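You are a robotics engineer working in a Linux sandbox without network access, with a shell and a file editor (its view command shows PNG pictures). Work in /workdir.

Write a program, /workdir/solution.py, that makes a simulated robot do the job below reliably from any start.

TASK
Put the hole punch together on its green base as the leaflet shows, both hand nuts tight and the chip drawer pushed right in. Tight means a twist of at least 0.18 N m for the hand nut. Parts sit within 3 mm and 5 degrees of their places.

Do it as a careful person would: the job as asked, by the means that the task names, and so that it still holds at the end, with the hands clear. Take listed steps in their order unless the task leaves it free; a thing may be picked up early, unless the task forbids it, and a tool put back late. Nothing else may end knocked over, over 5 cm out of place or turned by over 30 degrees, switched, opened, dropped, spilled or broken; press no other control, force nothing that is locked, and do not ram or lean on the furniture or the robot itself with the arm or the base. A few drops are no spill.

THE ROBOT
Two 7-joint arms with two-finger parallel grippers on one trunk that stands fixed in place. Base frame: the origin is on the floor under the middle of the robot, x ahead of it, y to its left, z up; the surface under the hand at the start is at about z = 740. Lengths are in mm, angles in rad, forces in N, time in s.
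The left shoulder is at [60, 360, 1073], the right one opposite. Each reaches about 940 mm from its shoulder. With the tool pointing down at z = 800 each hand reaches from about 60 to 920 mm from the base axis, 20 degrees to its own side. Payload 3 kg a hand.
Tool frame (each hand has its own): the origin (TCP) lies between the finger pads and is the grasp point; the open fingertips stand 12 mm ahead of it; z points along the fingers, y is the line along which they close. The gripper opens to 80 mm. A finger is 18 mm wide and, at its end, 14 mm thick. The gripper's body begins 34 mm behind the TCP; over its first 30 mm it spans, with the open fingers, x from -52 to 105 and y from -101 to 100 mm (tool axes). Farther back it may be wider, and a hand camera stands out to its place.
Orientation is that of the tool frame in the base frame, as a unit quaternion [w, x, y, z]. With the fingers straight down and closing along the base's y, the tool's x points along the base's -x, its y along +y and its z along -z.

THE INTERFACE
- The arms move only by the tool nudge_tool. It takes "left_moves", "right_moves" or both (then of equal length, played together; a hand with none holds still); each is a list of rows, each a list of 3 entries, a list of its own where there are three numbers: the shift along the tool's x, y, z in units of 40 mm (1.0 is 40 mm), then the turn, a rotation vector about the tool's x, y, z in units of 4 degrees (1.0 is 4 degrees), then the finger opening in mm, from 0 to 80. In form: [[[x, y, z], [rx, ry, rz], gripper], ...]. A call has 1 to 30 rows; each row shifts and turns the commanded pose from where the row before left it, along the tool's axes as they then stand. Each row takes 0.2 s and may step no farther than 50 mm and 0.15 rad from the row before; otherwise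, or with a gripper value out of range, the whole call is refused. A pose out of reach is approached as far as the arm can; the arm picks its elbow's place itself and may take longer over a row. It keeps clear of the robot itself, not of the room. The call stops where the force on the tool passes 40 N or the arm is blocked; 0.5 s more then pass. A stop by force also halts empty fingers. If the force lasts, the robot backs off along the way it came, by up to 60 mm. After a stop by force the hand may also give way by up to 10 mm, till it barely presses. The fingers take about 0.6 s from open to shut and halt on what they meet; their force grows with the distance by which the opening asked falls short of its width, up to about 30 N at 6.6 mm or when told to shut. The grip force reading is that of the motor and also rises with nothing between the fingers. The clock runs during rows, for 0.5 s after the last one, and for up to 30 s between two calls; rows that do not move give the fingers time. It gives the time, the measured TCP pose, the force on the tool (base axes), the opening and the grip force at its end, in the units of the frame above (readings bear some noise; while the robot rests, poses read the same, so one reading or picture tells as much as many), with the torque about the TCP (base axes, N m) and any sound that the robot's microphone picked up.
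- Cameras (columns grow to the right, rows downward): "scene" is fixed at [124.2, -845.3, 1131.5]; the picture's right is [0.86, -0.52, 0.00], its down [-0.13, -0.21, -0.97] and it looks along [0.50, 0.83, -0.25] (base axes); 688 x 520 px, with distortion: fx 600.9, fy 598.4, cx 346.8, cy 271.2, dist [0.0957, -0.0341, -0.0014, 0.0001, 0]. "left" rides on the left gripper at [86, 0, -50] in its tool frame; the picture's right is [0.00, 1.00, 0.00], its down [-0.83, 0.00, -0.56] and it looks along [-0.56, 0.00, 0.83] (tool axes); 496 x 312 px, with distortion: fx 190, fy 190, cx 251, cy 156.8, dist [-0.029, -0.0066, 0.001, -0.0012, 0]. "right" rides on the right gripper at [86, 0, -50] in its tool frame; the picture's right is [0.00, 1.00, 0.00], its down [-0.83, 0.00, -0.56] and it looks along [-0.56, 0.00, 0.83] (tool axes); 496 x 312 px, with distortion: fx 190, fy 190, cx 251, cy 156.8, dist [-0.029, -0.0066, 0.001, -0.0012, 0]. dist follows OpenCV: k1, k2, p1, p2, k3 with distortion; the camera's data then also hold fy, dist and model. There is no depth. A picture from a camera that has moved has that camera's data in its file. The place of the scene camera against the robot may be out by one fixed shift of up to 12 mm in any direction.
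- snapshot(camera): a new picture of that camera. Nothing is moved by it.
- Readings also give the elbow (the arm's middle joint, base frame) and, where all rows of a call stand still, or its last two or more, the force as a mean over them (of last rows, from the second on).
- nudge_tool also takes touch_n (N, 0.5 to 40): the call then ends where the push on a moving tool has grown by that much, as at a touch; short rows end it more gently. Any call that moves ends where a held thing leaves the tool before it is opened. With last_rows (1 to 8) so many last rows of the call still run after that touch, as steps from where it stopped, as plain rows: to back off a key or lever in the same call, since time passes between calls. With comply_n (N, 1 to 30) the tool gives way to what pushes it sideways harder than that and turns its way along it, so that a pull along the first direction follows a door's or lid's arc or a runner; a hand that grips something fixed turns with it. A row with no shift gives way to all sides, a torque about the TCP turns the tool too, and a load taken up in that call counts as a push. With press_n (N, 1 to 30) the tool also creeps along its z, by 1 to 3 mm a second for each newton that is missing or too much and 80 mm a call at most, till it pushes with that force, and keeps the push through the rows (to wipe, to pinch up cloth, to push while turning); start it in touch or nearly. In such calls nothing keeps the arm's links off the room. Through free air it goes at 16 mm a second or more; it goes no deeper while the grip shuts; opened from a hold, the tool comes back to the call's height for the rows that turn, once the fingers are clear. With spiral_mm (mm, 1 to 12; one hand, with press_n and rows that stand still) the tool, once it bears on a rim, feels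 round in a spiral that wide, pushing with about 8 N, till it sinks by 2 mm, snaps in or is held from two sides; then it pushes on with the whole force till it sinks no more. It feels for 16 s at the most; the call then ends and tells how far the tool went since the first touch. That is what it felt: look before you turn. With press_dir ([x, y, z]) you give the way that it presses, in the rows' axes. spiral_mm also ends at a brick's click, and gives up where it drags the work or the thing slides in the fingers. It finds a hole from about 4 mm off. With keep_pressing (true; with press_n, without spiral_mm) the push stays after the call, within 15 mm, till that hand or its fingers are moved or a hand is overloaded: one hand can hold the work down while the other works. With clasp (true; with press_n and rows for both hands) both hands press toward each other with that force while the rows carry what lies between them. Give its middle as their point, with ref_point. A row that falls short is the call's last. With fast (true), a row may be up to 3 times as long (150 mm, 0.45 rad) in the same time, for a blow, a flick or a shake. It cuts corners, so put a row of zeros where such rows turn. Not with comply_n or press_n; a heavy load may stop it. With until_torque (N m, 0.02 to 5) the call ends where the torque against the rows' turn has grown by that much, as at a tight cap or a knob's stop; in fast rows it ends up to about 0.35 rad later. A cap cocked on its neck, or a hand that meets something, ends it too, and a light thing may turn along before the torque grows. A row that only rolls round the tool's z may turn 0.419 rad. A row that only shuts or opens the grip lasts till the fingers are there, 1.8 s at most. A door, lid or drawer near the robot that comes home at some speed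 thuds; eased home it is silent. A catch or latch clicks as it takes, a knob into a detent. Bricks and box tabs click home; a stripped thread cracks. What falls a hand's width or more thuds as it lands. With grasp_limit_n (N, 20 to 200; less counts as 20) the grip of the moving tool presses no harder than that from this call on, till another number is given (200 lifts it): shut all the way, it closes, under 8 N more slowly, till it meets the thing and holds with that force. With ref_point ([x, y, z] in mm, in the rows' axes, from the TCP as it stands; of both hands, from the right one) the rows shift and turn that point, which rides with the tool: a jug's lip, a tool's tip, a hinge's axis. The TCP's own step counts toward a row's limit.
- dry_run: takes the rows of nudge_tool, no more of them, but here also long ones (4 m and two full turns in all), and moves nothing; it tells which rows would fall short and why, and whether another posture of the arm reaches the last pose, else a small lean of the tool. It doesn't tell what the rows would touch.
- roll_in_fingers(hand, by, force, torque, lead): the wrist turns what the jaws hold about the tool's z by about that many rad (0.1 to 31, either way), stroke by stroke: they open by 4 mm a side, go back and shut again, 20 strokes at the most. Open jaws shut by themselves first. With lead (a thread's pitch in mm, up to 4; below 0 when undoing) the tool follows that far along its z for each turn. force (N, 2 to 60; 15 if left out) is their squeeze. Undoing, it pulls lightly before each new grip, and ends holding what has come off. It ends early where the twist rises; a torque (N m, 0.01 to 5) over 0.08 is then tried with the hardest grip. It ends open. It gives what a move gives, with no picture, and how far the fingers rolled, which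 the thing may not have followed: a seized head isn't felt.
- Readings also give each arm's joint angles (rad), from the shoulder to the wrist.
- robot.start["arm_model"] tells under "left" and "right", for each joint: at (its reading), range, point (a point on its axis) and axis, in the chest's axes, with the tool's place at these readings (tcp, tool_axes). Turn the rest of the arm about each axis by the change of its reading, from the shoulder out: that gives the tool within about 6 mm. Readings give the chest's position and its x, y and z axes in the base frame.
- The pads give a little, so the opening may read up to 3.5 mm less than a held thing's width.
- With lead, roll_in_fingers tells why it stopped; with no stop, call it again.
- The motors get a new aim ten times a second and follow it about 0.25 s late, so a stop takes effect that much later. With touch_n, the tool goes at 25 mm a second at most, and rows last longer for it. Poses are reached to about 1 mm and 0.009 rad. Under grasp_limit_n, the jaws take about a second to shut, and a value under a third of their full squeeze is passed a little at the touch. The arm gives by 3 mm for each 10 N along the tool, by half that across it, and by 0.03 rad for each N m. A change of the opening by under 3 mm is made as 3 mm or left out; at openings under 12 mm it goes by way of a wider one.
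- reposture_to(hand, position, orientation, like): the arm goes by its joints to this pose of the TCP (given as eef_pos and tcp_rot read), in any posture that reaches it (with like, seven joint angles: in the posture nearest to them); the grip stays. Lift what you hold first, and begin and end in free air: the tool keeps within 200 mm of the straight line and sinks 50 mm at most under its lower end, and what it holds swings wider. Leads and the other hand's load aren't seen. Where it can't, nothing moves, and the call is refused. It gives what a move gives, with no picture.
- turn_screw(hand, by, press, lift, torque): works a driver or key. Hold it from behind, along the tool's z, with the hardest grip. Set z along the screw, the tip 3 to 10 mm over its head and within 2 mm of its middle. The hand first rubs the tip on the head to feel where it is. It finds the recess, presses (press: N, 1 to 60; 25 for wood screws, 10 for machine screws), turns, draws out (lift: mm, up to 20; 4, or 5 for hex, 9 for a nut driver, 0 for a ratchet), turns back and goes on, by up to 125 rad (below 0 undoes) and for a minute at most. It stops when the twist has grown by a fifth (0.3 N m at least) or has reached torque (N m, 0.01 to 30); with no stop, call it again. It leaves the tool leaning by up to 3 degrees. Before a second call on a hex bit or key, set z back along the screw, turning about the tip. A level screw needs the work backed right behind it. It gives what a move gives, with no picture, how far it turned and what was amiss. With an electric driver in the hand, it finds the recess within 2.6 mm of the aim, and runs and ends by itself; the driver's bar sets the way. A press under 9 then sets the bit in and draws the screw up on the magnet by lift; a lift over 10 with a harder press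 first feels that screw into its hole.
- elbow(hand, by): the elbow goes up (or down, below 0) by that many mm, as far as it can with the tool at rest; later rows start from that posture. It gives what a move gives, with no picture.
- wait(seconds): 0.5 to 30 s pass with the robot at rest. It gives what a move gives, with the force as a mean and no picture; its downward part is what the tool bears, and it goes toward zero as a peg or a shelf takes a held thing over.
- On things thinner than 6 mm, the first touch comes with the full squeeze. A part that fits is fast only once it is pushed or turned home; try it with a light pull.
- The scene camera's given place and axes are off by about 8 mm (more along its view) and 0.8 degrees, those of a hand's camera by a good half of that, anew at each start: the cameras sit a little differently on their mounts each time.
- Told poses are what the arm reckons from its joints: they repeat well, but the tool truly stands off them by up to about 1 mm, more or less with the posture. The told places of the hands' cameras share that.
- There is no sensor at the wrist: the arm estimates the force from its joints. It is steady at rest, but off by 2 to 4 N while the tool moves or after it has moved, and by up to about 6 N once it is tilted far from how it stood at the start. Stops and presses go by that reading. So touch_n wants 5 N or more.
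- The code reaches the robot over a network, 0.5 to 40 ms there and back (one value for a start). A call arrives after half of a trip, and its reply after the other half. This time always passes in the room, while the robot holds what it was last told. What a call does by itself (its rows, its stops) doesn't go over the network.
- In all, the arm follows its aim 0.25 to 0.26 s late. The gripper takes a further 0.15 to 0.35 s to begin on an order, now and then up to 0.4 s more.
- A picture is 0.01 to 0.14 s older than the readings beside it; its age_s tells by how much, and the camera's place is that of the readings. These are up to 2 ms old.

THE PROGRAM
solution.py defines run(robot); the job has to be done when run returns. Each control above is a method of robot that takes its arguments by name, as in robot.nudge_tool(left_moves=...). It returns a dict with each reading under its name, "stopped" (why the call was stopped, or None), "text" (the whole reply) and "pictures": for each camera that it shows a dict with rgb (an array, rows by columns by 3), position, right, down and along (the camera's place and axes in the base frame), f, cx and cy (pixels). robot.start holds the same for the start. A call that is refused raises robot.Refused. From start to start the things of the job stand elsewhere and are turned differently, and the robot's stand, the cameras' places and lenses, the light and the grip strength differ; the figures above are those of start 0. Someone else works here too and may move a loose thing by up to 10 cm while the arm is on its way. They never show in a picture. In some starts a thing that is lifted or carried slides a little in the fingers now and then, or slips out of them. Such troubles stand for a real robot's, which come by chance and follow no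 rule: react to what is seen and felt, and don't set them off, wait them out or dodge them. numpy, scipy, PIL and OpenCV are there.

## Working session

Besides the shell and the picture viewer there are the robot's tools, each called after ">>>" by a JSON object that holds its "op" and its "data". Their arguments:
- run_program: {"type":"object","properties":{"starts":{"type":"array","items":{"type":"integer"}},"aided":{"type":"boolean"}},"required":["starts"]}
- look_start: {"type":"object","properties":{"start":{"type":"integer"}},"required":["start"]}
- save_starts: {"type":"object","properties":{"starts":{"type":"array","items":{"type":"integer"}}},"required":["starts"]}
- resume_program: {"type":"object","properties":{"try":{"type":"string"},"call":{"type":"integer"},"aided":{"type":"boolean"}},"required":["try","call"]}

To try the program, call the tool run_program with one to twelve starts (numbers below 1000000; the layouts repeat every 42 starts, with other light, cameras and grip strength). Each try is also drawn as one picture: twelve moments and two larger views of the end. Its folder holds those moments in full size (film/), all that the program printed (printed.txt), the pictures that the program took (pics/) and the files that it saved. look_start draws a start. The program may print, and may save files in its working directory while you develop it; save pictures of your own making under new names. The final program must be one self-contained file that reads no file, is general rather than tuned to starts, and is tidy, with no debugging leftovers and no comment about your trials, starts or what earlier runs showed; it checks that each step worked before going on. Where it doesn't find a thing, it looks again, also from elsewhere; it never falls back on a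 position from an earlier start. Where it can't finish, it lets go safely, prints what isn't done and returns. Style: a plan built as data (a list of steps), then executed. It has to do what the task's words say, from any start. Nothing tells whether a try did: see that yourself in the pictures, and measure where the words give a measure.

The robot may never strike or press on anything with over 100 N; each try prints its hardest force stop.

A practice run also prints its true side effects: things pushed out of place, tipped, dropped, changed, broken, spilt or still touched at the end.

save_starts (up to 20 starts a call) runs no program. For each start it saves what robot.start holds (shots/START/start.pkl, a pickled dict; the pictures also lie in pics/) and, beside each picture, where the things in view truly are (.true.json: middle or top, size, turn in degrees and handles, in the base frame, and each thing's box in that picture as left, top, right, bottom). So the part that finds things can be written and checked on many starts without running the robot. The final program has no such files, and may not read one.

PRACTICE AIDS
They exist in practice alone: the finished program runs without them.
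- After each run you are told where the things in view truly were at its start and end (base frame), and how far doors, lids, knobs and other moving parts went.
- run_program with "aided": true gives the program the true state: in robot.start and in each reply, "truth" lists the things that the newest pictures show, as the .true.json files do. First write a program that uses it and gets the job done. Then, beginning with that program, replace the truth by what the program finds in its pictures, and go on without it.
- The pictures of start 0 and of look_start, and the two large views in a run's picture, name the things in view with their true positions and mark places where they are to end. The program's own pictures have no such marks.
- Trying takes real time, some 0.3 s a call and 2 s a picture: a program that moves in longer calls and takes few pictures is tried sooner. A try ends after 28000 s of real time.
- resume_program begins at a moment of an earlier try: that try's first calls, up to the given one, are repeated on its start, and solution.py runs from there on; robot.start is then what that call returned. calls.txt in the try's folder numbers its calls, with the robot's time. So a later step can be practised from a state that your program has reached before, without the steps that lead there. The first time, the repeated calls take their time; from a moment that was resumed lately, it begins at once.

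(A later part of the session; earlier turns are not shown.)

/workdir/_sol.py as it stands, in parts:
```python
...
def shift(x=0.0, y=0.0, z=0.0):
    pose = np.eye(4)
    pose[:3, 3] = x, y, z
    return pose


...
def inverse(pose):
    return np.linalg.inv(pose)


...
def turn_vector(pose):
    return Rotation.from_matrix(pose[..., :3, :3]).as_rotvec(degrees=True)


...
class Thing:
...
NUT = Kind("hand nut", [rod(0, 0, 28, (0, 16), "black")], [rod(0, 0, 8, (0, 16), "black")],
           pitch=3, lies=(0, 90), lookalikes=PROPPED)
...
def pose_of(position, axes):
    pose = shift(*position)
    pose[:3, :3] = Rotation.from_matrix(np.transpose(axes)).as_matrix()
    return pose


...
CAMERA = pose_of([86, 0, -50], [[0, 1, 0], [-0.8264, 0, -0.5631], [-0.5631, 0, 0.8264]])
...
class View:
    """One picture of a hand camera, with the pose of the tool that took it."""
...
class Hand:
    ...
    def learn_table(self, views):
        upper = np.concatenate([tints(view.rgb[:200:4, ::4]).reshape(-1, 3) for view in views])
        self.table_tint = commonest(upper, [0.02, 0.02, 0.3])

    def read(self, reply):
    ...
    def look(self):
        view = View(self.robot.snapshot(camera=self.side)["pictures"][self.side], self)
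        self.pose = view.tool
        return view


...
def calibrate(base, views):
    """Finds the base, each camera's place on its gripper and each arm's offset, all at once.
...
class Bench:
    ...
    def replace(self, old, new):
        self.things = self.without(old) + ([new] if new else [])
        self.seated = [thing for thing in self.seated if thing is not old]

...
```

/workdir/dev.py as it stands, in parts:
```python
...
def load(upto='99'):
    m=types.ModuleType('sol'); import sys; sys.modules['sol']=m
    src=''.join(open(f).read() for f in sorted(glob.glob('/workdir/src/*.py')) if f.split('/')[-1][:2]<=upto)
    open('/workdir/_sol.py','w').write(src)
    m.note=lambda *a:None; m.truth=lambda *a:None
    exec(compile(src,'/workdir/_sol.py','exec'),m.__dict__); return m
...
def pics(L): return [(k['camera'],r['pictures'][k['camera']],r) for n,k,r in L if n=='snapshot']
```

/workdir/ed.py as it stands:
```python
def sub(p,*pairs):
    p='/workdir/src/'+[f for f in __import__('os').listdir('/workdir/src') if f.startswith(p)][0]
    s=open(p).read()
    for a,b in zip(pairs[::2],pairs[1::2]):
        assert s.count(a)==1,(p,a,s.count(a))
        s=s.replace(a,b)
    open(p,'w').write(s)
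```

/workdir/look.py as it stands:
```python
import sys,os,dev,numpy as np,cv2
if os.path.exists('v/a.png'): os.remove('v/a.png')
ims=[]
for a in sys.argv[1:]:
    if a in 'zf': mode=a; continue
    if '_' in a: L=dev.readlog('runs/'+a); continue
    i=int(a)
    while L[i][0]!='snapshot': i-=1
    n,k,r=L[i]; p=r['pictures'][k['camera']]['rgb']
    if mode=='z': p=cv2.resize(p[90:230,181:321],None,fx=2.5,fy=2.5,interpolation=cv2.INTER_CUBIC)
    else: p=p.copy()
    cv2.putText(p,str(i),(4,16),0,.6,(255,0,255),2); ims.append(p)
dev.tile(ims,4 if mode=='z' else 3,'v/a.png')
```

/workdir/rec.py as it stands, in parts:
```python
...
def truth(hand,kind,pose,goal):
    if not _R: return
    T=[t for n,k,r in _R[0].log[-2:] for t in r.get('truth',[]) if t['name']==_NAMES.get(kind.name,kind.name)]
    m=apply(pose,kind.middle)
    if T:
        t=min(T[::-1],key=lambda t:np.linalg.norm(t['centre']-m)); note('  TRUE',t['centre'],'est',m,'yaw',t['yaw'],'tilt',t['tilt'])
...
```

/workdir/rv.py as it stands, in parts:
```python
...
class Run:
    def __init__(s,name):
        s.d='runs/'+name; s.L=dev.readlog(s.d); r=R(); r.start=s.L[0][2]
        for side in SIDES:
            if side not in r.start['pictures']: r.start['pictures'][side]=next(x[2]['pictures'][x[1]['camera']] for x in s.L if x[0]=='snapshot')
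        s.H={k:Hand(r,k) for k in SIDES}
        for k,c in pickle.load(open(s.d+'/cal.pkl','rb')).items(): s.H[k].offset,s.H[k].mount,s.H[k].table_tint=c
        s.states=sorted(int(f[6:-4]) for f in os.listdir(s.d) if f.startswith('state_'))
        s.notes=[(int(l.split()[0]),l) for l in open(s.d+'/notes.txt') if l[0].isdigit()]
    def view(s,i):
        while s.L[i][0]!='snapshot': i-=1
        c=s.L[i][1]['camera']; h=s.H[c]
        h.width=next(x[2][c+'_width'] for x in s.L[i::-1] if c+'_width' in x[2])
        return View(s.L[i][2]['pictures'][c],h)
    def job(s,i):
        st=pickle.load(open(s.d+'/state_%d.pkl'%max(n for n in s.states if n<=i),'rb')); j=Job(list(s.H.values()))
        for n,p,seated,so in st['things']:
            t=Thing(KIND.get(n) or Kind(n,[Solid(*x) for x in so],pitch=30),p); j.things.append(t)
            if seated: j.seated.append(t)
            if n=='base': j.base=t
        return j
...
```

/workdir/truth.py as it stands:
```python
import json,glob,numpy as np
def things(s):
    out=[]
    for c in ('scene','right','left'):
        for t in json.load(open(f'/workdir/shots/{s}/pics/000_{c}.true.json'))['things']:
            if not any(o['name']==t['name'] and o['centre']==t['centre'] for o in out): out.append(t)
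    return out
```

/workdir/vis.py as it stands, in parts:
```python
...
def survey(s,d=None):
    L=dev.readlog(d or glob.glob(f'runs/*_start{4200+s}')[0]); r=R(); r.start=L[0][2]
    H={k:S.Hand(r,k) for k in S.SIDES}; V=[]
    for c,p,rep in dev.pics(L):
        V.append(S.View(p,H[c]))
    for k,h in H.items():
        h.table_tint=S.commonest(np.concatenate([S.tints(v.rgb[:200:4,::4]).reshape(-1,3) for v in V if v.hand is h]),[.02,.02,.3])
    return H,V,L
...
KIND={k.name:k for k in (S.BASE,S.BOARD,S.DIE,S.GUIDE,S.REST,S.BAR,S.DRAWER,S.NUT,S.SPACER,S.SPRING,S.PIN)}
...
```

```bash
cd /workdir && cat > t9.py <<'E'
import dev,glob,pickle,numpy as np
S=dev.load(); from scipy.spatial.transform import Rotation
def mount(r,p,s):
    w,x,y,z=r[s+'_tcp_rot']; T=S.pose_of(r[s+'_eef_pos'],Rotation.from_quat([x,y,z,w]).as_matrix().T)
    M=S.inverse(T)@S.pose_of(p['position'],[p[k] for k in ('right','down','along')])@S.inverse(S.CAMERA); return np.r_[M[:3,3],S.turn_vector(M)]
for d in sorted(glob.glob('runs/031_*/log.pkl')):
    L=pickle.load(open(d,'rb'))
    for s in S.SIDES:
        A=[]
        for i,(n,k,r) in enumerate(L):
            if n=='snapshot' and k['camera']==s:
                q=next(x[2] for x in L[i::-1] if s+'_eef_pos' in x[2]); A.append(mount(q,r['pictures'][s],s))
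        print(d[5:-8],s[0],'start',mount(L[0][2],L[0][2]['pictures'][s],s),'med',np.median(A,0),'sd',np.std(A,0))
print([k for k in L[1][2]])
out=[]
for f in sorted(glob.glob('shots/*/start.pkl')):
    r=pickle.load(open(f,'rb')); out.append([mount(r,r['pictures'][s],s) for s in S.SIDES])
    if np.abs(out[-1]).max()>.5: print(f,*out[-1])
E
python t9.py
```

```text
031_start1 l start [ 0.97 -0.69 -0.99 -0.01  0.07 -0.07] med [ 0.03 -0.39 -0.88 -0.02  0.07 -0.09] sd [0.64 0.48 0.24 0.05 0.05 0.05]
031_start1 r start [ 0.61  0.09  0.82 -0.02  0.01 -0.04] med [ 1.16 -0.21  0.81 -0.01  0.04 -0.08] sd [0.52 0.4  0.25 0.05 0.04 0.05]
031_start10 l start [-0.37  0.73 -0.68 -0.07  0.03  0.02] med [ 0.5   0.54 -0.83  0.    0.05  0.01] sd [0.57 0.46 0.24 0.05 0.05 0.05]
031_start10 r start [ 0.97 -0.21  0.01  0.01  0.07  0.  ] med [0.4  0.2  0.06 0.01 0.05 0.02] sd [0.51 0.45 0.28 0.05 0.05 0.05]
031_start2 l start [ 0.67 -0.03 -0.78 -0.01  0.08  0.09] med [ 0.39 -0.55 -0.76  0.04  0.04  0.05] sd [0.46 0.44 0.24 0.05 0.07 0.05]
031_start2 r start [ 0.17 -0.69  0.11  0.01  0.07  0.11] med [ 0.36 -0.41 -0.01  0.02  0.1   0.07] sd [0.43 0.38 0.23 0.08 0.07 0.04]
031_start27 l start [ 1.02  0.41 -0.87 -0.01  0.02  0.13] med [ 0.44 -0.73 -0.9  -0.    0.09  0.1 ] sd [0.57 0.51 0.18 0.05 0.06 0.04]
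031_start27 r start [ 0.03 -0.77  0.24 -0.02  0.03  0.06] med [ 0.31 -0.24  0.06  0.03  0.04  0.1 ] sd [0.46 0.61 0.3  0.07 0.06 0.05]
031_start29 l start [ 0.76 -0.61 -0.7  -0.03  0.07 -0.03] med [-0.17 -0.45 -0.7  -0.    0.06  0.01] sd [0.5  0.47 0.24 0.05 0.04 0.04]
031_start29 r start [-0.15 -0.34  0.18 -0.04  0.05  0.05] med [ 0.47 -0.22 -0.04  0.01  0.06  0.03] sd [0.4  0.43 0.19 0.05 0.05 0.04]
031_start41 l start [-0.42 -0.29 -0.96  0.01  0.09  0.08] med [-0.23  0.41 -0.84  0.02  0.04  0.06] sd [0.51 0.57 0.24 0.06 0.06 0.04]
031_start41 r start [ 2.78  0.72  2.03  0.    0.09 -0.  ] med [ 2.38  0.15  1.88 -0.01  0.07  0.04] sd [0.42 0.45 0.23 0.06 0.05 0.05]
031_start5 l start [-0.8   0.55 -1.1  -0.09  0.   -0.01] med [ 0.12  0.44 -0.86 -0.04  0.05  0.01] sd [0.86 0.65 0.35 0.06 0.09 0.05]
031_start5 r start [ 1.18  0.39  0.26 -0.06 -0.02 -0.02] med [ 0.09  0.59  0.03  0.02 -0.02  0.  ] sd [0.53 0.45 0.34 0.06 0.06 0.05]
031_start6 l start [ 0.22  0.96 -0.96  0.01  0.03 -0.04] med [ 0.75  0.22 -0.89 -0.01  0.08 -0.  ] sd [0.58 0.63 0.29 0.05 0.06 0.04]
031_start6 r start [ 1.22 -0.3  -0.17 -0.04  0.02  0.02] med [ 0.47  0.5  -0.01  0.01  0.04 -0.01] sd [0.48 0.51 0.25 0.06 0.06 0.05]
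031_start9 l start [ 0.77 -0.73 -0.94  0.01  0.09  0.01] med [-0.26 -0.51 -0.91 -0.02  0.06 -0.  ] sd [0.64 0.57 0.29 0.05 0.05 0.05]
031_start9 r start [-0.48 -0.02  0.24 -0.01  0.03 -0.05] med [-0.19 -0.5   0.05 -0.    0.04 -0.01] sd [0.44 0.39 0.28 0.05 0.05 0.07]
['stopped', 'text', 'taken', 'truth', 'pictures', 'real']
shots/0/start.pkl [-0.2  -0.35 -0.8  -0.11 -0.   -0.03] [-0.08  0.55 -0.17 -0.04 -0.09 -0.01]
shots/1/start.pkl [ 0.97 -0.69 -0.99 -0.01  0.07 -0.07] [ 0.61  0.09  0.82 -0.02  0.01 -0.04]
shots/10/start.pkl [-0.37  0.73 -0.68 -0.07  0.03  0.02] [ 0.97 -0.21  0.01  0.01  0.07  0.  ]
shots/11/start.pkl [-0.19 -0.63 -0.59 -0.03  0.12 -0.03] [-0.32  0.55  0.04 -0.03  0.09 -0.08]
shots/12/start.pkl [ 0.46  0.81 -0.9   0.07  0.07  0.09] [ 0.86 -0.92  0.2   0.06  0.07  0.11]
shots/13/start.pkl [ 1.    0.81 -0.96 -0.08  0.11  0.04] [ 0.49 -0.64  0.35 -0.03  0.1   0.04]
shots/14/start.pkl [ 1.29 -0.11 -0.95  0.03  0.1  -0.01] [ 0.09 -0.69  0.06  0.09  0.11 -0.06]
shots/15/start.pkl [-0.41 -0.61 -0.75  0.04  0.1  -0.09] [ 0.29  0.61  0.35 -0.    0.1  -0.02]
shots/16/start.pkl [ 0.76 -0.   -1.    0.07 -0.05 -0.07] [ 0.06 -0.46 -0.26  0.06 -0.04  0.07]
shots/17/start.pkl [ 0.09  0.43 -0.65 -0.02  0.1   0.07] [ 0.92 -0.05 -0.09  0.    0.14  0.1 ]
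shots/18/start.pkl [ 0.42 -0.95 -1.26 -0.05  0.03 -0.07] [-0.41  0.6   0.38 -0.08 -0.02 -0.09]
shots/19/start.pkl [ 0.91  0.02 -0.85 -0.03  0.02 -0.06] [-0.02 -0.31 -0.34 -0.01 -0.03 -0.06]
shots/2/start.pkl [ 0.67 -0.03 -0.78 -0.01  0.08  0.09] [ 0.17 -0.69  0.11  0.01  0.07  0.11]
shots/20/start.pkl [-0.55 -0.32 -0.82  0.1   0.05  0.08] [0.44 0.31 0.26 0.11 0.04 0.11]
shots/21/start.pkl [ 0.9  -0.71 -0.9  -0.04 -0.    0.03] [-0.5  -0.2  -0.01 -0.03 -0.    0.08]
shots/22/start.pkl [-0.11  0.85 -0.75  0.01  0.1   0.03] [ 1.02 -0.27  0.11  0.01  0.02  0.09]
shots/23/start.pkl [ 0.73 -0.57 -0.55 -0.    0.04 -0.03] [-0.13  0.21 -0.28 -0.01  0.08  0.  ]
shots/24/start.pkl [ 1.31  0.25 -0.71  0.06  0.01 -0.05] [-0.22 -0.58  0.23  0.05  0.09 -0.09]
shots/25/start.pkl [ 0.67 -0.95 -1.04 -0.03  0.09  0.05] [-0.48 -0.22  0.33 -0.09  0.02  0.08]
shots/26/start.pkl [-0.35  0.35 -0.89 -0.07  0.06  0.03] [ 0.69  0.29 -0.07 -0.02 -0.01  0.07]
shots/27/start.pkl [ 1.02  0.41 -0.87 -0.01  0.02  0.13] [ 0.03 -0.77  0.24 -0.02  0.03  0.06]
shots/28/start.pkl [ 0.46  0.95 -0.7   0.07  0.07 -0.01] [ 0.8  -0.43  0.37  0.03  0.11  0.07]
shots/29/start.pkl [ 0.76 -0.61 -0.7  -0.03  0.07 -0.03] [-0.15 -0.34  0.18 -0.04  0.05  0.05]
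shots/3/start.pkl [ 0.99  0.86 -1.04  0.05  0.1   0.01] [ 0.84 -0.93  0.26  0.02  0.04  0.07]
shots/30/start.pkl [ 0.56 -1.2  -0.9   0.03  0.07  0.05] [-0.55  0.07  0.09 -0.    0.06  0.09]
shots/31/start.pkl [ 0.98  0.73 -1.04  0.06 -0.03  0.01] [ 0.09 -0.96 -0.12  0.06 -0.02  0.01]
shots/32/start.pkl [ 0.53  1.03 -0.78  0.05  0.15  0.02] [ 0.86 -0.42 -0.03  0.03  0.18 -0.05]
shots/33/start.pkl [-0.08 -0.99 -0.06 -0.03  0.14 -0.05] [-0.44  0.06 -0.1   0.    0.07 -0.05]
shots/34/start.pkl [ 0.38 -0.26 -0.03 -0.   -0.02  0.11] [-0.22 -1.12  0.04 -0.07 -0.02  0.07]
shots/35/start.pkl [ 0.87 -0.27 -0.98 -0.02  0.08 -0.14] [-0.16 -0.15 -0.03 -0.03  0.05 -0.14]
shots/36/start.pkl [ 0.54 -0.64 -0.83 -0.09  0.16 -0.01] [-0.38  0.02  0.21 -0.03  0.14 -0.06]
shots/37/start.pkl [-0.5   0.63 -1.13 -0.11  0.12 -0.03] [ 0.98  0.01  0.34 -0.07  0.09 -0.03]
shots/38/start.pkl [-0.01  0.86 -1.05  0.01  0.1  -0.1 ] [ 1.3  -0.15  0.2   0.03  0.12 -0.05]
shots/39/start.pkl [ 0.85 -0.43 -0.91  0.07  0.06 -0.02] [-0.17 -0.3  -0.15  0.06  0.03 -0.03]
shots/4/start.pkl [ 1.04  0.61 -0.63  0.01  0.05 -0.01] [-0.17 -0.35  0.54  0.03  0.03 -0.01]
shots/40/start.pkl [-0.14 -0.47 -1.27 -0.1  -0.05  0.03] [-0.11  0.63 -0.1  -0.11 -0.02 -0.02]
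shots/41/start.pkl [-0.42 -0.29 -0.96  0.01  0.09  0.08] [ 2.78  0.72  2.03  0.    0.09 -0.  ]
shots/42/start.pkl [-0.75 -0.21 -1.11  0.01  0.06  0.07] [ 0.4   0.94  0.1  -0.01  0.    0.04]
shots/43/start.pkl [-0.52 -0.59 -0.83 -0.09 -0.02  0.05] [ 0.    0.66 -0.07 -0.07  0.   -0.04]
shots/44/start.pkl [ 0.51  0.66 -0.78 -0.02  0.01  0.04] [ 0.72 -0.4  -0.06 -0.03  0.03  0.02]
shots/5/start.pkl [-0.8   0.55 -1.1  -0.09  0.   -0.01] [ 1.18  0.39  0.26 -0.06 -0.02 -0.02]
shots/6/start.pkl [ 0.22  0.96 -0.96  0.01  0.03 -0.04] [ 1.22 -0.3  -0.17 -0.04  0.02  0.02]
shots/7/start.pkl [-0.38  0.27 -0.87  0.01  0.02 -0.05] [ 0.64  0.25 -0.34 -0.01  0.04 -0.03]
shots/8/start.pkl [-0.44  0.01 -1.07  0.   -0.05  0.06] [ 0.36  0.43 -0.06  0.01 -0.04  0.02]
shots/84/start.pkl [-0.42  0.89 -0.76 -0.04  0.1  -0.03] [ 1.18  0.17  0.03 -0.04  0.09 -0.02]
shots/9/start.pkl [ 0.77 -0.73 -0.94  0.01  0.09  0.01] [-0.48 -0.02  0.24 -0.01  0.03 -0.05]
```

```bash
cd /workdir && cat > t9.py <<'E'
import dev,glob,pickle,numpy as np
S=dev.load(); from scipy.spatial.transform import Rotation
for d in sorted(glob.glob('runs/031_*/log.pkl')):
    L=pickle.load(open(d,'rb')); cal=pickle.load(open(d[:-7]+'cal.pkl','rb'))
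    for s in S.SIDES:
        A=[];b=[];P=[]
        for i,(n,k,r) in enumerate(L):
            if n=='snapshot' and k['camera']==s:
                q=next(x[2] for x in L[i::-1] if s+'_eef_pos' in x[2]); p=r['pictures'][s]
                w,x,y,z=q[s+'_tcp_rot']; T=S.pose_of(q[s+'_eef_pos'],Rotation.from_quat([x,y,z,w]).as_matrix().T)
                C=S.pose_of(p['position'],[p[k] for k in ('right','down','along')])@S.inverse(S.CAMERA)
                A.append(np.c_[np.eye(3),C[:3,:3]]); b.append(C[:3,3]-T[:3,3]); P.append(T[:3,3])
        A=np.concatenate(A); b=np.concatenate(b); x=np.linalg.lstsq(A,b,rcond=None)[0]; res=(b-A@x).reshape(-1,3)
        print(d[5:-8],s[0],len(res),'w',x[:3],'t',x[3:],'res',res.std(0),'cal off',cal[s][0][:3,3],'sum',x[:3]+cal[s][0][:3,3])
print(L[5][2]['text'][:900] if L[5][0]=='snapshot' else L[6][2]['text'][:900])
E
python t9.py
```

```text
031_start1 l 59 w [-0.61 -0.64  0.4 ] t [ 0.23  0.16 -0.44] res [0.16 0.16 0.18] cal off [ 0.91  0.02 -0.23] sum [ 0.3  -0.62  0.17]
031_start1 r 39 w [ 0.71 -0.14 -0.46] t [1.34 0.17 0.31] res [0.13 0.14 0.22] cal off [-0.91 -0.03  0.34] sum [-0.2  -0.16 -0.11]
031_start10 l 59 w [0.42 0.72 0.48] t [ 0.25  0.03 -0.32] res [0.15 0.15 0.18] cal off [-0.44 -0.35  0.07] sum [-0.01  0.37  0.55]
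031_start10 r 54 w [-0.65  0.09 -0.26] t [ 0.26  0.01 -0.25] res [0.18 0.21 0.24] cal off [0.43 0.35 0.55] sum [-0.22  0.44  0.29]
031_start2 l 47 w [-0.69  0.16  0.54] t [ 0.19 -0.07 -0.25] res [0.16 0.16 0.25] cal off [ 0.26 -0.45 -1.4 ] sum [-0.43 -0.29 -0.86]
031_start2 r 72 w [ 0.   -0.57 -0.36] t [ 0.2  -0.1  -0.32] res [0.15 0.18 0.2 ] cal off [-0.26  0.45  0.82] sum [-0.26 -0.12  0.47]
031_start27 l 63 w [-0.85  0.32  0.58] t [ 0.26 -0.14 -0.27] res [0.17 0.18 0.16] cal off [ 0.35 -0.38 -0.69] sum [-0.5  -0.06 -0.11]
031_start27 r 38 w [ 0.06 -0.73 -0.45] t [ 0.24 -0.16 -0.36] res [0.18 0.15 0.2 ] cal off [-0.35  0.38  0.46] sum [-0.3  -0.35  0.01]
031_start29 l 43 w [-0.56 -0.47  0.41] t [ 0.2  -0.09 -0.35] res [0.16 0.18 0.15] cal off [ 0.72  0.11 -0.75] sum [ 0.16 -0.35 -0.34]
031_start29 r 68 w [ 0.53 -0.22 -0.29] t [ 0.24 -0.07 -0.34] res [0.17 0.15 0.16] cal off [-0.72 -0.11  0.12] sum [-0.19 -0.34 -0.17]
031_start41 l 94 w [ 0.77 -0.35  0.61] t [ 0.23 -0.05 -0.27] res [0.17 0.17 0.21] cal off [-0.08  0.69  0.56] sum [0.69 0.35 1.17]
031_start41 r 89 w [-0.06  0.69 -0.44] t [ 2.82 -0.08  1.42] res [0.18 0.15 0.19] cal off [ 0.08 -0.69  2.17] sum [ 0.01 -0.    1.74]
031_start5 l 88 w [0.99 0.53 0.56] t [ 0.22 -0.03 -0.36] res [0.15 0.16 0.2 ] cal off [-0.37  0.76 -0.4 ] sum [0.62 1.29 0.15]
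031_start5 r 54 w [-0.6   0.57 -0.5 ] t [ 0.23 -0.02 -0.42] res [0.18 0.17 0.25] cal off [ 0.37 -0.76  0.44] sum [-0.23 -0.18 -0.06]
031_start6 l 52 w [0.22 0.97 0.52] t [ 0.27 -0.02 -0.39] res [0.17 0.15 0.13] cal off [-0.45 -0.69 -0.8 ] sum [-0.23  0.28 -0.28]
031_start6 r 62 w [-0.74 -0.16 -0.35] t [ 0.24  0.01 -0.31] res [0.21 0.16 0.2 ] cal off [0.45 0.69 0.25] sum [-0.29  0.53 -0.1 ]
031_start9 l 79 w [-0.42 -0.88  0.55] t [ 0.29 -0.01 -0.35] res [0.17 0.18 0.16] cal off [ 0.34  0.62 -1.14] sum [-0.08 -0.26 -0.6 ]
031_start9 r 56 w [ 0.74 -0.02 -0.37] t [ 0.24 -0.03 -0.35] res [0.14 0.18 0.21] cal off [-0.34 -0.62  0.07] sum [ 0.4  -0.64 -0.3 ]
taken
```

```bash
cd /workdir
cat stuck.py pl.py; python - <<'E'
from rv import *
ims=[]
for name,i in (('031_start27',452),('031_start41',751),('031_start1',442),('031_start5',655)):
    r=Run(name); ims.append(cv2.imread(f'runs/{name}/film.png')); print(ims[-1].shape, os.listdir(f'runs/{name}/film'))
E
```

```text
from vis import *
globals().update({k:v for k,v in S.__dict__.items() if k[0]!='_'})
def loadk(f): return [Thing(KIND.get(n) or Kind(n,so,pitch=30),p) for n,p,so in pickle.load(open(f,'rb'))]
def top(K,t,r,sc,label):
    h=Relief(K).tops[...,0]-740; own=Relief([t]).tops[...,0]-740
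    im=cv2.applyColorMap(np.uint8(np.sqrt(h.clip(0,120)/120)*255),cv2.COLORMAP_VIRIDIS)[...,::-1].copy(); im[own>0]=(255,80,80)
    c=(t.middle[:2]-Relief.LOW).astype(int); im=cv2.getRectSubPix(im,(2*r,2*r),(float(c[1]),float(c[0])))[::-1,::-1]
    im=cv2.resize(im,None,fx=sc,fy=sc,interpolation=cv2.INTER_AREA); cv2.putText(im,label,(2,12),0,.45,(255,255,255)); return im
if __name__=='__main__':
    ims=[]; names=sys.argv[3:]
    for f in sorted(glob.glob('v/stuck_*'),key=lambda f:int(f.split('_')[1])):
        K=loadk(f)
        if K[0].kind.name.split()[0] in names: ims.append(top(K[1:],K[0],int(sys.argv[1]),float(sys.argv[2]),f[8:-4]))
    dev.tile(ims,1400//(ims[0].shape[1]+2),'v/a.png')
from vis import *
globals().update({k:v for k,v in S.__dict__.items() if k[0]!='_'})
def one(s):
    L=dev.readlog(glob.glob(f'runs/*_start{4200+s}')[0]); r=R(); r.start=L[0][2]; B=Bench([Hand(r,k) for k in SIDES])
    B.things=scene(s); B.base=b=B.things[0]; out=[]; t0=time.time()
    for t in B.things:
        if t.kind.name=='clutter': t.kind=Kind('tray',[box(*np.outer(np.maximum(t.kind.solids[0].half[:2]*2-i,10),[-.5,.5]),(0,h)) for i,h in ((6,8),(44,33))],pitch=30)
    def do(t,w,fits,tag=''):
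        B.things.remove(t); B.things.append(Thing(t.kind,w.goal))
        if fits: B.seated.append(B.things[-1]); B.things[-1].pose=min(B.seats(FITTING[t.kind]),key=lambda x:np.linalg.norm((x-w.goal)[:2,3]))
        if not fits or cost_of(w)>6: out.append('%s%s%s(%.0f+%.0f+%.0f)'%(tag,'' if fits else '%s%d '%(w.hold.use[0].upper(),w.hold.width),t.kind.name[:3],w.hold.cost,w.take.cost,w.give.cost))
    for step in PLAN:
        if step.action=='tighten':
            for t in [t for t in B.seated if t.kind is NUT]: B.enter_seated(t,NUT,shift(z=-7)@t.pose)
        if step.action=='make_room':
            for t in B.loose(NUT,SPRING,PIN,BAR,DRAWER):
                w=B.early_move(t)
                if w: do(t,w,False,'e')
        for tries in range(12 if step.kind else 0):
            if not B.free_seats(step) or not B.loose(step.kind): break
            m=B.next_move(step)
            if m: do(*m); continue
            t=B.loose(step.kind)[0]; B.things.remove(t)
            pickle.dump(([(k.kind.name,k.pose,k.kind.solids) for k in [t]+B.things]),open(f'v/stuck_{s}_{len(out)}.pkl','wb'))
            out.append('STUCK %s %s'%(t.kind.name,np.round(apply(inverse(b.pose),t.middle)))); B.things.append(Thing(t.kind,B.free_seats(step)[0])); B.seated.append(B.things[-1])
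    print(s,'%.0fs'%(time.time()-t0),*out,sep='; ',flush=True)
if __name__=='__main__':
    from multiprocessing import Pool
    cv2.setNumThreads(1)
    Pool(2).map(one,[int(a) for a in sys.argv[1:]] or range(42),1)
(1000, 1280, 3) ['01_46s.png', '05_259s.png', '10_966s.png', '07_504s.png', '02_89s.png', '03_120s.png', '06_368s.png', '11_1091s.png', '04_171s.png', '00_0s.png', '08_694s.png', '09_826s.png']
(1000, 1280, 3) ['09_1237s.png', '07_848s.png', '08_1047s.png', '01_45s.png', '11_1728s.png', '00_0s.png', '05_396s.png', '06_612s.png', '03_187s.png', '02_129s.png', '04_272s.png', '10_1536s.png']
(1000, 1280, 3) ['01_46s.png', '04_190s.png', '08_677s.png', '03_130s.png', '07_489s.png', '00_0s.png', '06_349s.png', '05_277s.png', '11_1086s.png', '10_978s.png', '09_837s.png', '02_88s.png']
(1000, 1280, 3) ['01_46s.png', '11_1651s.png', '04_257s.png', '08_1017s.png', '00_0s.png', '07_820s.png', '06_580s.png', '09_1190s.png', '05_372s.png', '03_159s.png', '02_103s.png', '10_1469s.png']
```

```bash
cd /workdir && python look.py f 031_start27 8 28 436 031_start41 751 121 28 031_start1 425 434 438 031_start5 641 645 650
```

```text
(no output)
```

View /workdir/v/a.png

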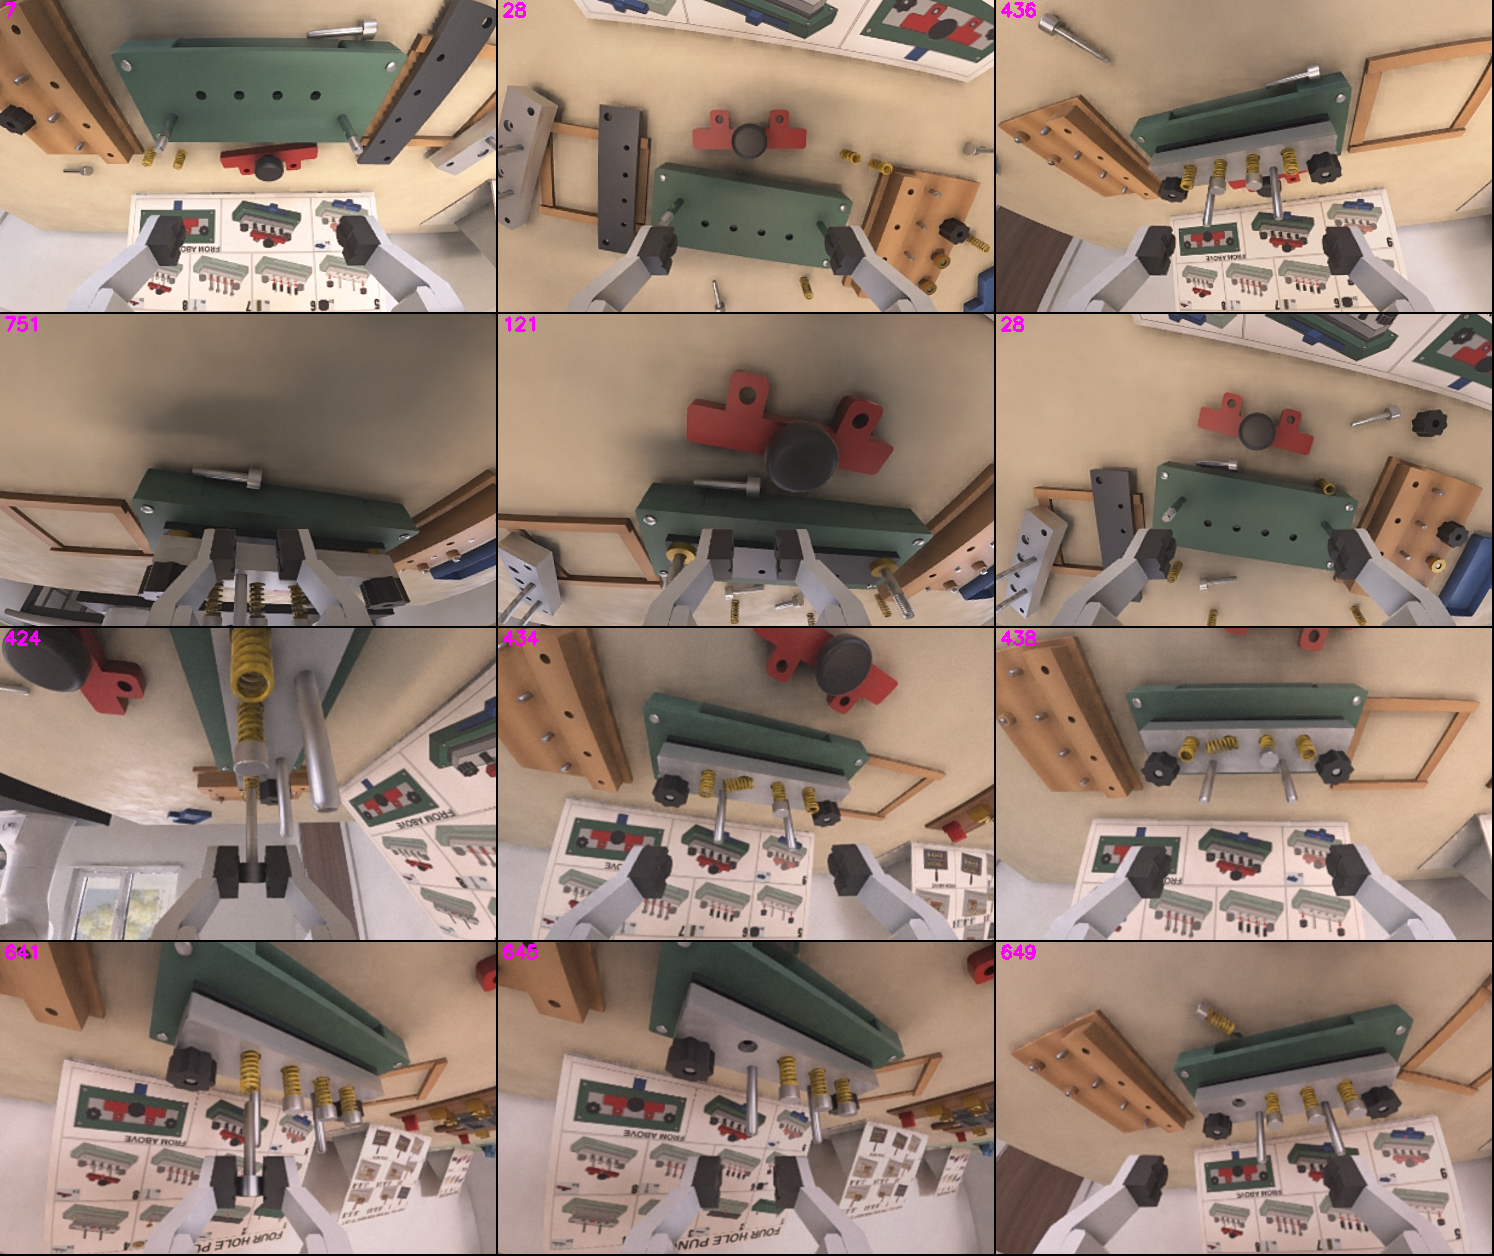

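```bash
cd /workdir && cp -r src src_bak6 && cat ed.py src/20_arm.py | head -40 && grep -n "CAMERA" src/*.py && python - <<'E'
from ed import sub
sub('30','''CAMERA = pose_of([86, 0, -50], [[0, 1, 0], [-0.8264, 0, -0.5631], [-0.5631, 0, 0.8264]])

''','')
sub('30','''        self.hand, self.width = hand, hand.width
''','''        self.hand, self.width, self.told = hand, hand.width, hand.told
''')
sub('30','''        self.told = pose_of(picture["position"], [picture[k] for k in ("right", "down", "along")]) @ inverse(CAMERA)
''','')
sub('35','''        self.mount, self.offset = CAMERA, np.eye(4)
        self.opening, self.load, self.misses = 80.0, None, []
        self.read(start)
        self.learn_table([View(start["pictures"][side], self)])
''','''        self.offset, self.opening, self.load, self.misses = np.eye(4), 80.0, None, []
        self.read(start)
        picture = start["pictures"][side]
        self.mount = self.told_mount = inverse(self.told) @ pose_of(picture["position"], [picture[k] for k in ("right", "down", "along")])
        self.learn_table([View(picture, self)])

    @property
    def pose(self):
        return self.offset @ self.told
''')
sub('35','''        self.pose = self.offset @ pose_of(reply''','''        self.told = pose_of(reply''')
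sub('35','''        view = View(self.robot.snapshot(camera=self.side)["pictures"][self.side], self)
        self.pose = view.tool
        return view
''','''        return View(self.robot.snapshot(camera=self.side)["pictures"][self.side], self)
''')
sub('40','shift(*change[6:]), CAMERA @ nudged','shift(*change[6:]), hand.told_mount @ nudged')
sub('70','shift(*-CAMERA[:3, 3])','shift(*-hand.mount[:3, 3])')
sub('80','''            _p = hand.pose; hand.look(); hand.pose = _p; truth(hand, NUT, seat, seat)  #D
''','')
E
grep -n "CAMERA\|cal4" *.py | cut -c1-120; cat det.py
```

```text
def sub(p,*pairs):
    p='/workdir/src/'+[f for f in __import__('os').listdir('/workdir/src') if f.startswith(p)][0]
    s=open(p).read()
    for a,b in zip(pairs[::2],pairs[1::2]):
        assert s.count(a)==1,(p,a,s.count(a))
        s=s.replace(a,b)
    open(p,'w').write(s)


# ---------------------------------------------------------------- arms

class Kinematics:
    """Forward and inverse kinematics of one arm, for many postures at once."""

    def __init__(self, model, chest):
        self.rest = np.array(model["at"])
        self.low, self.high = np.array(model["range"]).T
        self.points = apply(chest, model["point"])
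        self.axes = unit(np.array(model["axis"]) @ chest[:3, :3].T)
        self.skews = np.array([np.cross(np.eye(3), axis) for axis in self.axes])
        self.tool = chest @ pose_of(model["tcp"], model["tool_axes"])
        self.shoulder = self.points[0]

    def forward(self, joints):
        """The tool's poses, and a point on and the direction of each joint's axis."""
        angles = (joints - self.rest)[..., None, None]
        turns = np.eye(3) + np.sin(angles) * self.skews + (1 - np.cos(angles)) * (self.skews @ self.skews)
        links = np.tile(np.eye(4), (len(joints), 7, 1, 1))
        links[..., :3, :3] = turns
        links[..., :3, 3] = self.points - (turns @ self.points[..., None])[..., 0]
        for i in range(1, 7):
            links[:, i] = links[:, i - 1] @ links[:, i]
        rotations = links[..., :3, :3]
        points = (rotations @ self.points[..., None])[..., 0] + links[..., :3, 3]
        return links[:, 6] @ self.tool, points, (rotations @ self.axes[..., None])[..., 0]

    def converge(self, targets, joints, steps, upright=0.0):
        """Damped least squares; 'upright' draws the elbow into the arm's vertical plane."""
        for step in range(steps + 1):
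            tools, points, axes = self.forward(joints)
src/30_camera.py:5:CAMERA = pose_of([86, 0, -50], [[0, 1, 0], [-0.8264, 0, -0.5631], [-0.5631, 0, 0.8264]])
src/30_camera.py:53:        self.told = pose_of(picture["position"], [picture[k] for k in ("right", "down", "along")]) @ inverse(CAMERA)
src/35_hand.py:21:        self.mount, self.offset = CAMERA, np.eye(4)
src/40_fit.py:117:        return shift(*change[6:]), CAMERA @ nudged(np.eye(4), change)
src/70_motion.py:74:            tool = tool @ shift(*-CAMERA[:3, 3])
_sol.py:362:CAMERA = pose_of([86, 0, -50], [[0, 1, 0], [-0.8264, 0, -0.5631], [-0.5631, 0, 0.8264]])
_sol.py:410:        self.told = pose_of(picture["position"], [picture[k] for k in ("right", "down", "along")]) @ inverse
_sol.py:511:        self.mount, self.offset = CAMERA, np.eye(4)
_sol.py:699:        return shift(*change[6:]), CAMERA @ nudged(np.eye(4), change)
_sol.py:1413:            tool = tool @ shift(*-CAMERA[:3, 3])
solution.py:362:CAMERA = pose_of([86, 0, -50], [[0, 1, 0], [-0.8264, 0, -0.5631], [-0.5631, 0, 0.8264]])
solution.py:410:        self.told = pose_of(picture["position"], [picture[k] for k in ("right", "down", "along")]) @ inv
solution.py:511:        self.mount, self.offset = CAMERA, np.eye(4)
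solution.py:699:        return shift(*change[6:]), CAMERA @ nudged(np.eye(4), change)
solution.py:1413:            tool = tool @ shift(*-CAMERA[:3, 3])
t9.py:11:                C=S.pose_of(p['position'],[p[k] for k in ('right','down','along')])@S.inverse(S.CAMERA)
vis.py:27:CAL=pickle.load(open('/workdir/cal4.pkl','rb'))
from vis import *
globals().update({k:v for k,v in S.__dict__.items() if k[0]!='_'})
def err(f,T):
    c=[t for t in T if t.kind is f.kind]; t=min(c,key=lambda t:np.linalg.norm(t.middle-f.middle))
    d=np.linalg.norm(t.middle-f.middle); a=angle_between(t.pose[:3,2],f.pose[:3,2])
    if f.kind in(SPRING,NUT,SPACER,PIN): a=min(a,180-a)
    if t.tilt<60: a=abs(min(angle_between(Z,f.pose[:3,2]),180)-t.tilt)
    if not f.kind.round: m=2 if f.kind is REST else 1; a=max(a,abs(wrapped(m*(bearing(t.pose[:3,0])-bearing(f.pose[:3,0]))))/m)
    return d,a
def one(s):
    H,V,L,b=calibrated(s); T=true_things(s); known=[b]; c=b.pose[:3,3]; area=Area(c-[330,570,0],c+[300,560,0]); out=[]; t0=time.time()
    for k,n in ((BOARD,1),(DIE,1),(GUIDE,1),(REST,1),(BAR,1),(DRAWER,1),(NUT,2),(SPACER,2),(SPRING,4),(PIN,4)):
        if k is NUT: known+=find_clutter(V,area,known)
        F=search(k,V,area,known,n,k.lifts); known+=F
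        out.append((k.name,n,[(f.support,*err(f,T),f.pose) for f in F]))
    pickle.dump([(t.kind.name,t.pose,t.kind.solids if t.kind.name in('leaflet','tray') else None) for t in known],open(f'scenes/{s}.pkl','wb'))
    return s,out,time.time()-t0
if __name__=='__main__':
    from multiprocessing import Pool
    cv2.setNumThreads(1)
    ss=[int(a) for a in sys.argv[1:]] or range(42)
    R=Pool(2).map(one,ss,1); pickle.dump(R,open('det.pkl','wb')); print('time',np.mean([r[2] for r in R]))
    for i in range(10):
        good=[];bad=[];msg=[]
        for s,out,_ in R:
            name,n,F=out[i]
            for j,f in enumerate(F):
                ok=f[1]<4.5 and f[2]<(30 if i==9 else 10)
                (good if ok else bad).append(f[:3])
                if j<n and not ok: msg.append('%d(%.2f %.0fmm %.0fdeg)'%(s,*f[:3]))
            if len(F)<n: msg.append('%d:only %d'%(s,len(F)))
        g=np.array(good+[(1,0,0)]); print(name,'good',len(g),'sup',np.percentile(g[:,0],[0,5,50]),'err',g[:,1:].mean(0),'false',np.sort([b[0] for b in bad if b[1]>10])[::-1][:4],*msg[:14])
```

```bash
cd /workdir && python - <<'E'
s=open('vis.py').read()
s=s.replace("""    for c,p,rep in dev.pics(L):
        V.append(S.View(p,H[c]))
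""","""    for n,k,rep in L[1:]:
        if 'left_eef_pos' in rep: [h.read(rep) for h in H.values()]
        if n=='snapshot': V.append(S.View(rep['pictures'][k['camera']],H[k['camera']]))
""")
s=s.replace("CAL=pickle.load(open('/workdir/cal4.pkl','rb'))","CAL=pickle.load(open('/workdir/cal7.pkl','rb')) if glob.glob('/workdir/cal7.pkl') else None")
open('vis.py','w').write(s)
s=open('rv.py').read()
s=s.replace("""        h.width=next(x[2][c+'_width'] for x in s.L[i::-1] if c+'_width' in x[2])
""","""        h.read(next(x[2] for x in s.L[i::-1] if c+'_width' in x[2]))
""")
s=s.replace("""    def view(s,i):""","""        if int(name[:3])<=31 and cal:
            for h in s.H.values(): h.offset,h.mount=np.eye(4),h.told_mount
            s.base=calibrate(s.job(34).base,[s.view(i) for i in range(3,35) if s.L[i][0]=='snapshot'])
    def view(s,i):""").replace("def __init__(s,name):","def __init__(s,name,cal=True):")
open('rv.py','w').write(s)
E
cat > cal7.py <<'E'
from vis import *
OLD=pickle.load(open('cal4.pkl','rb'))
def one(s):
    H,V,L=survey(s); b=S.calibrate(S.Thing(S.BASE,OLD[s][2]),V)
    print(s,b.pose[:2,3].round(1),'%.2f'%b.support,*[(k[0],h.offset[:3,3].round(1),(S.inverse(h.told_mount)@h.mount)[:3,3].round(1)) for k,h in H.items()],flush=True)
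    return s,{k:(h.offset,h.mount) for k,h in H.items()},b.pose
if __name__=='__main__':
    from multiprocessing import Pool
    cv2.setNumThreads(1); R=Pool(2).map(one,range(42),1); pickle.dump(R,open('cal7.pkl','wb'))
E
export OMP_NUM_THREADS=1 OPENBLAS_NUM_THREADS=1; time python cal7.py | sed 's/array//g; s/  */ /g'
```

```text
0 [680.3 100. ] 0.54 ('l', ([ 0.1, 0.1, -0.3]), ([ 5.8, -0.9, -7.5])) ('r', ([-0.1, -0.1, -0.1]), ([-4.2, 0.8, 12.6]))
1 [679.8 100. ] 0.52 ('l', ([ 0.2, -1. , 1. ]), ([-1.7, 1.2, 0.8])) ('r', ([-0.2, 1. , 0.3]), ([-2.9, 1.4, -0.6]))
2 [680.1 0.2] 0.52 ('l', ([-0.4, -0.1, -0.1]), ([-2.9, -1.1, 0.4])) ('r', ([0.4, 0.1, 0.2]), ([-4.6, -0.1, 4.5]))
3 [630. 99.7] 0.53 ('l', ([ 0. , -0.1, 0.3]), ([-0.4, 4.5, -0.6])) ('r', ([-0. , 0.1, 1. ]), ([-5.4, -0.2, 4.6]))
4 [730.4 -49.5] 0.53 ('l', ([ 0.1, -0.4, -1.2]), ([-0.8, 1.6, -7. ])) ('r', ([-0.1, 0.4, -0.3]), ([ 2.4, -1. , 7.2]))
5 [680. 49.9] 0.55 ('l', ([-0.2, 0.2, 0.1]), ([3.1, 0.1, 9.6])) ('r', ([ 0.2, -0.2, 0.3]), ([ 1.3, -1.8, -6.9]))
6 [580. 49.8] 0.54 ('l', ([0.1, 0.1, 0.2]), ([-0.6, -2.7, -1.3])) ('r', ([-0.1, -0.1, 0. ]), ([-2.1, -1.2, 6.1]))
7 [630.2 150. ] 0.55 ('l', ([0.2, 0.3, 0.1]), ([ 0.1, -4.8, 6.7])) ('r', ([-0.2, -0.3, -0.5]), ([4.8, 0.3, 5.2]))
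8 [630.9 49.9] 0.54 ('l', ([ 0.1, -0.7, -0.4]), ([ 1.2, -2.6, 0.4])) ('r', ([-0.1, 0.7, 0. ]), ([-4. , 0.3, -4.5]))
9 [680.3 49.3] 0.53 ('l', ([ 0.1, -0.2, -0.1]), ([ 0.6, -1.6, -1.7])) ('r', ([-0.1, 0.2, 0.1]), ([1. , 5.9, 1.6]))
10 [580.4 49.6] 0.56 ('l', ([-0. , 0.2, -0.5]), ([-0.9, 2.6, 9.3])) ('r', ([ 0. , -0.2, -0.1]), ([-2.7, 4.6, -5.8]))
11 [629.6 50.4] 0.55 ('l', ([-0. , -0.3, 0.4]), ([0.2, 0.1, 3.4])) ('r', ([ 0. , 0.3, -0.1]), ([ 0.4, -0.9, -7.8]))
12 [680.2 -0.3] 0.54 ('l', ([ 0.7, -0.2, 1.2]), ([ 5.9, -0.7, 3.6])) ('r', ([-0.7, 0.2, 0. ]), ([ 4. , 1.7, -1.6]))
13 [630.3 -0.2] 0.57 ('l', ([-0.3, -0. , -0.3]), ([-2.6, -1.7, 1.2])) ('r', ([ 0.3, 0. , -0.7]), ([-5. , 1.1, -2.6]))
15 [680. 99.8] 0.55 ('l', ([-0.3, -0.4, -0.1]), ([-3.8, 2. , 4.5])) ('r', ([0.3, 0.4, 0.5]), ([-2.2, 3.8, -4.6]))
14 [580. -0.2] 0.55 ('l', ([ 0.1, -0. , 0.1]), ([-3.3, -3.5, 1.3])) ('r', ([-0.1, 0. , 0.3]), ([ 1. , -1.3, 5.9]))
16 [580.1 100. ] 0.56 ('l', ([0. , 0.3, 0.4]), ([ 3.9, 1.3, -3.7])) ('r', ([-0. , -0.3, -0.3]), ([-4.1, 0. , -2.8]))
17 [630.7 99.7] 0.50 ('l', ([ 0.3, -0.5, -0.3]), ([-3.5, -1.4, -5.6])) ('r', ([-0.3, 0.5, -0.6]), ([ 0.7, 1.3, -6.3]))
18 [579.8 49.9] 0.53 ('l', ([0. , 0. , 0.3]), ([ 0.7, -2.3, 13.3])) ('r', ([-0. , -0. , 0.2]), ([ 7.8, 1.5, -9.1]))
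19 [680.2 49.9] 0.56 ('l', ([-0.7, 0. , -0.7]), ([0.2, 1.7, 3.4])) ('r', ([ 0.7, -0. , 0.4]), ([ 1.4, 1.3, -0. ]))
20 [680.4 99.5] 0.52 ('l', ([ 0.1, -0.3, -0.2]), ([ 2.4, -2.8, 1.7])) ('r', ([-0.1, 0.3, 0.2]), ([ 1.1, -0.5, 11.5]))
21 [580.2 -50.2] 0.54 ('l', ([-0.1, 0. , 0.1]), ([ 0.5, -6.2, -7.5])) ('r', ([ 0.1, -0. , 0.1]), ([ 0.8, 1.4, -6. ]))
22 [580.3 99.6] 0.53 ('l', ([0.2, 0.2, 0.2]), ([-8.7, -1.5, 9. ])) ('r', ([-0.2, -0.2, -0.3]), ([0.9, 2.3, 4.1]))
23 [579.9 50. ] 0.53 ('l', ([ 0. , -0.4, 0.3]), ([-0.6, -0.5, -0.9])) ('r', ([-0. , 0.4, 0.1]), ([ 0.2, -2.7, 2.9]))
24 [580.1 149.5] 0.55 ('l', ([ 0.2, -0.1, 0.3]), ([-0.1, 3.3, -6. ])) ('r', ([-0.2, 0.1, 0.5]), ([-5.5, 2.7, 14.1]))
25 [630.2 -50. ] 0.51 ('l', ([ 0.1, -0.2, 0.4]), ([-1.8, 2.3, 5.4])) ('r', ([-0.1, 0.2, 0.3]), ([ 0.2, 0.4, -0.4]))
26 [580. -0.1] 0.51 ('l', ([-0.2, 0. , 0.1]), ([ 0.7, -0.3, 0.4])) ('r', ([ 0.2, -0. , 0.2]), ([ 6. , 3.2, -0.3]))
27 [580.2 100.1] 0.53 ('l', ([-0.1, 0.1, 0.1]), ([-0.7, -5. , -7.6])) ('r', ([ 0. , -0.1, -0.2]), ([ 4.3, 1.2, -3.7]))
28 [630. 50.1] 0.56 ('l', ([-0.1, 0.2, 0.2]), ([-0.9, 1.3, 7. ])) ('r', ([ 0. , -0.2, -0.4]), ([-2.3, 0.3, -7.2]))
29 [579.3 -50.5] 0.51 ('l', ([ 0.3, 0.6, -0.6]), ([ 1.7, -2.4, 1.7])) ('r', ([-0.3, -0.6, 0.1]), ([5. , 1.2, 5.9]))
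30 [579.9 49.9] 0.55 ('l', ([ 0.1, -0. , 0.5]), ([1.8, 3.9, 7.7])) ('r', ([-0.1, 0. , 0.2]), ([ 0.3, 1.1, -5.1]))
31 [580.2 -49.9] 0.54 ('l', ([-0.3, -0.1, -0.4]), ([-1.5, 5.5, -8.1])) ('r', ([0.3, 0.1, 0.3]), ([ 5.9, -2.1, -2.1]))
32 [579.8 150.1] 0.55 ('l', ([-0.1, 0. , 0.3]), ([ 6.6, -0.7, 1. ])) ('r', ([ 0.1, -0. , -0. ]), ([-1.9, -3.8, -2.9]))
33 [579.6 -0.4] 0.54 ('l', ([-0.4, -0.5, 0.3]), ([ 2.7, 4.8, -0.1])) ('r', ([0.4, 0.5, 0.6]), ([-2.6, -0.5, 5.9]))
34 [630.1 49.9] 0.55 ('l', ([-0.2, -0.1, -0.2]), ([ 4.7, 3. , -7.2])) ('r', ([0.2, 0.1, 0.1]), ([ 1.2, 7.8, -0.9]))
35 [630.1 -49.8] 0.53 ('l', ([-0.2, -0.2, 0.3]), ([7.2, 0.9, 4.4])) ('r', ([0.2, 0.2, 0.1]), ([-1.1, -1.7, -2.9]))
36 [680.9 49.7] 0.55 ('l', ([-0. , -0.6, 0.1]), ([ 1.2, -0.6, -0.2])) ('r', ([ 0. , 0.6, -0.7]), ([ 1.3, -0.8, 6.3]))
37 [579.9 49.9] 0.52 ('l', ([-0.1, 0.2, 0.1]), ([-1.4, -8.6, -1.2])) ('r', ([ 0.1, -0.2, 0.2]), ([-0.4, -0.2, 3.7]))
38 [580.4 99.2] 0.53 ('l', ([ 0.2, 0.2, -0. ]), ([ 1.6, -2.6, 3.2])) ('r', ([-0.2, -0.2, -0.2]), ([-3.1, -1.4, -8.3]))
39 [580.1 99.6] 0.56 ('l', ([ 0.2, -0. , 0.2]), ([-0. , 2.8, -2.4])) ('r', ([-0.2, 0. , 0.3]), ([-3.3, 1.4, 5.5]))
40 [679.9 99.6] 0.58 ('l', ([ 0.3, -0.1, 0.4]), ([-0.1, 2.5, 0.6])) ('r', ([-0.3, 0.1, -0.1]), ([2.7, 0.6, 2.9]))
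41 [680.6 100.2] 0.53 ('l', ([-0.1, -0.4, 0.1]), ([ 1.3, -0.2, 1.4])) ('r', ([ 0.1, 0.4, -0.2]), ([-3.5, -2. , -6.6]))
real	1m4.421s
user	2m2.827s
sys	0m1.513s
```

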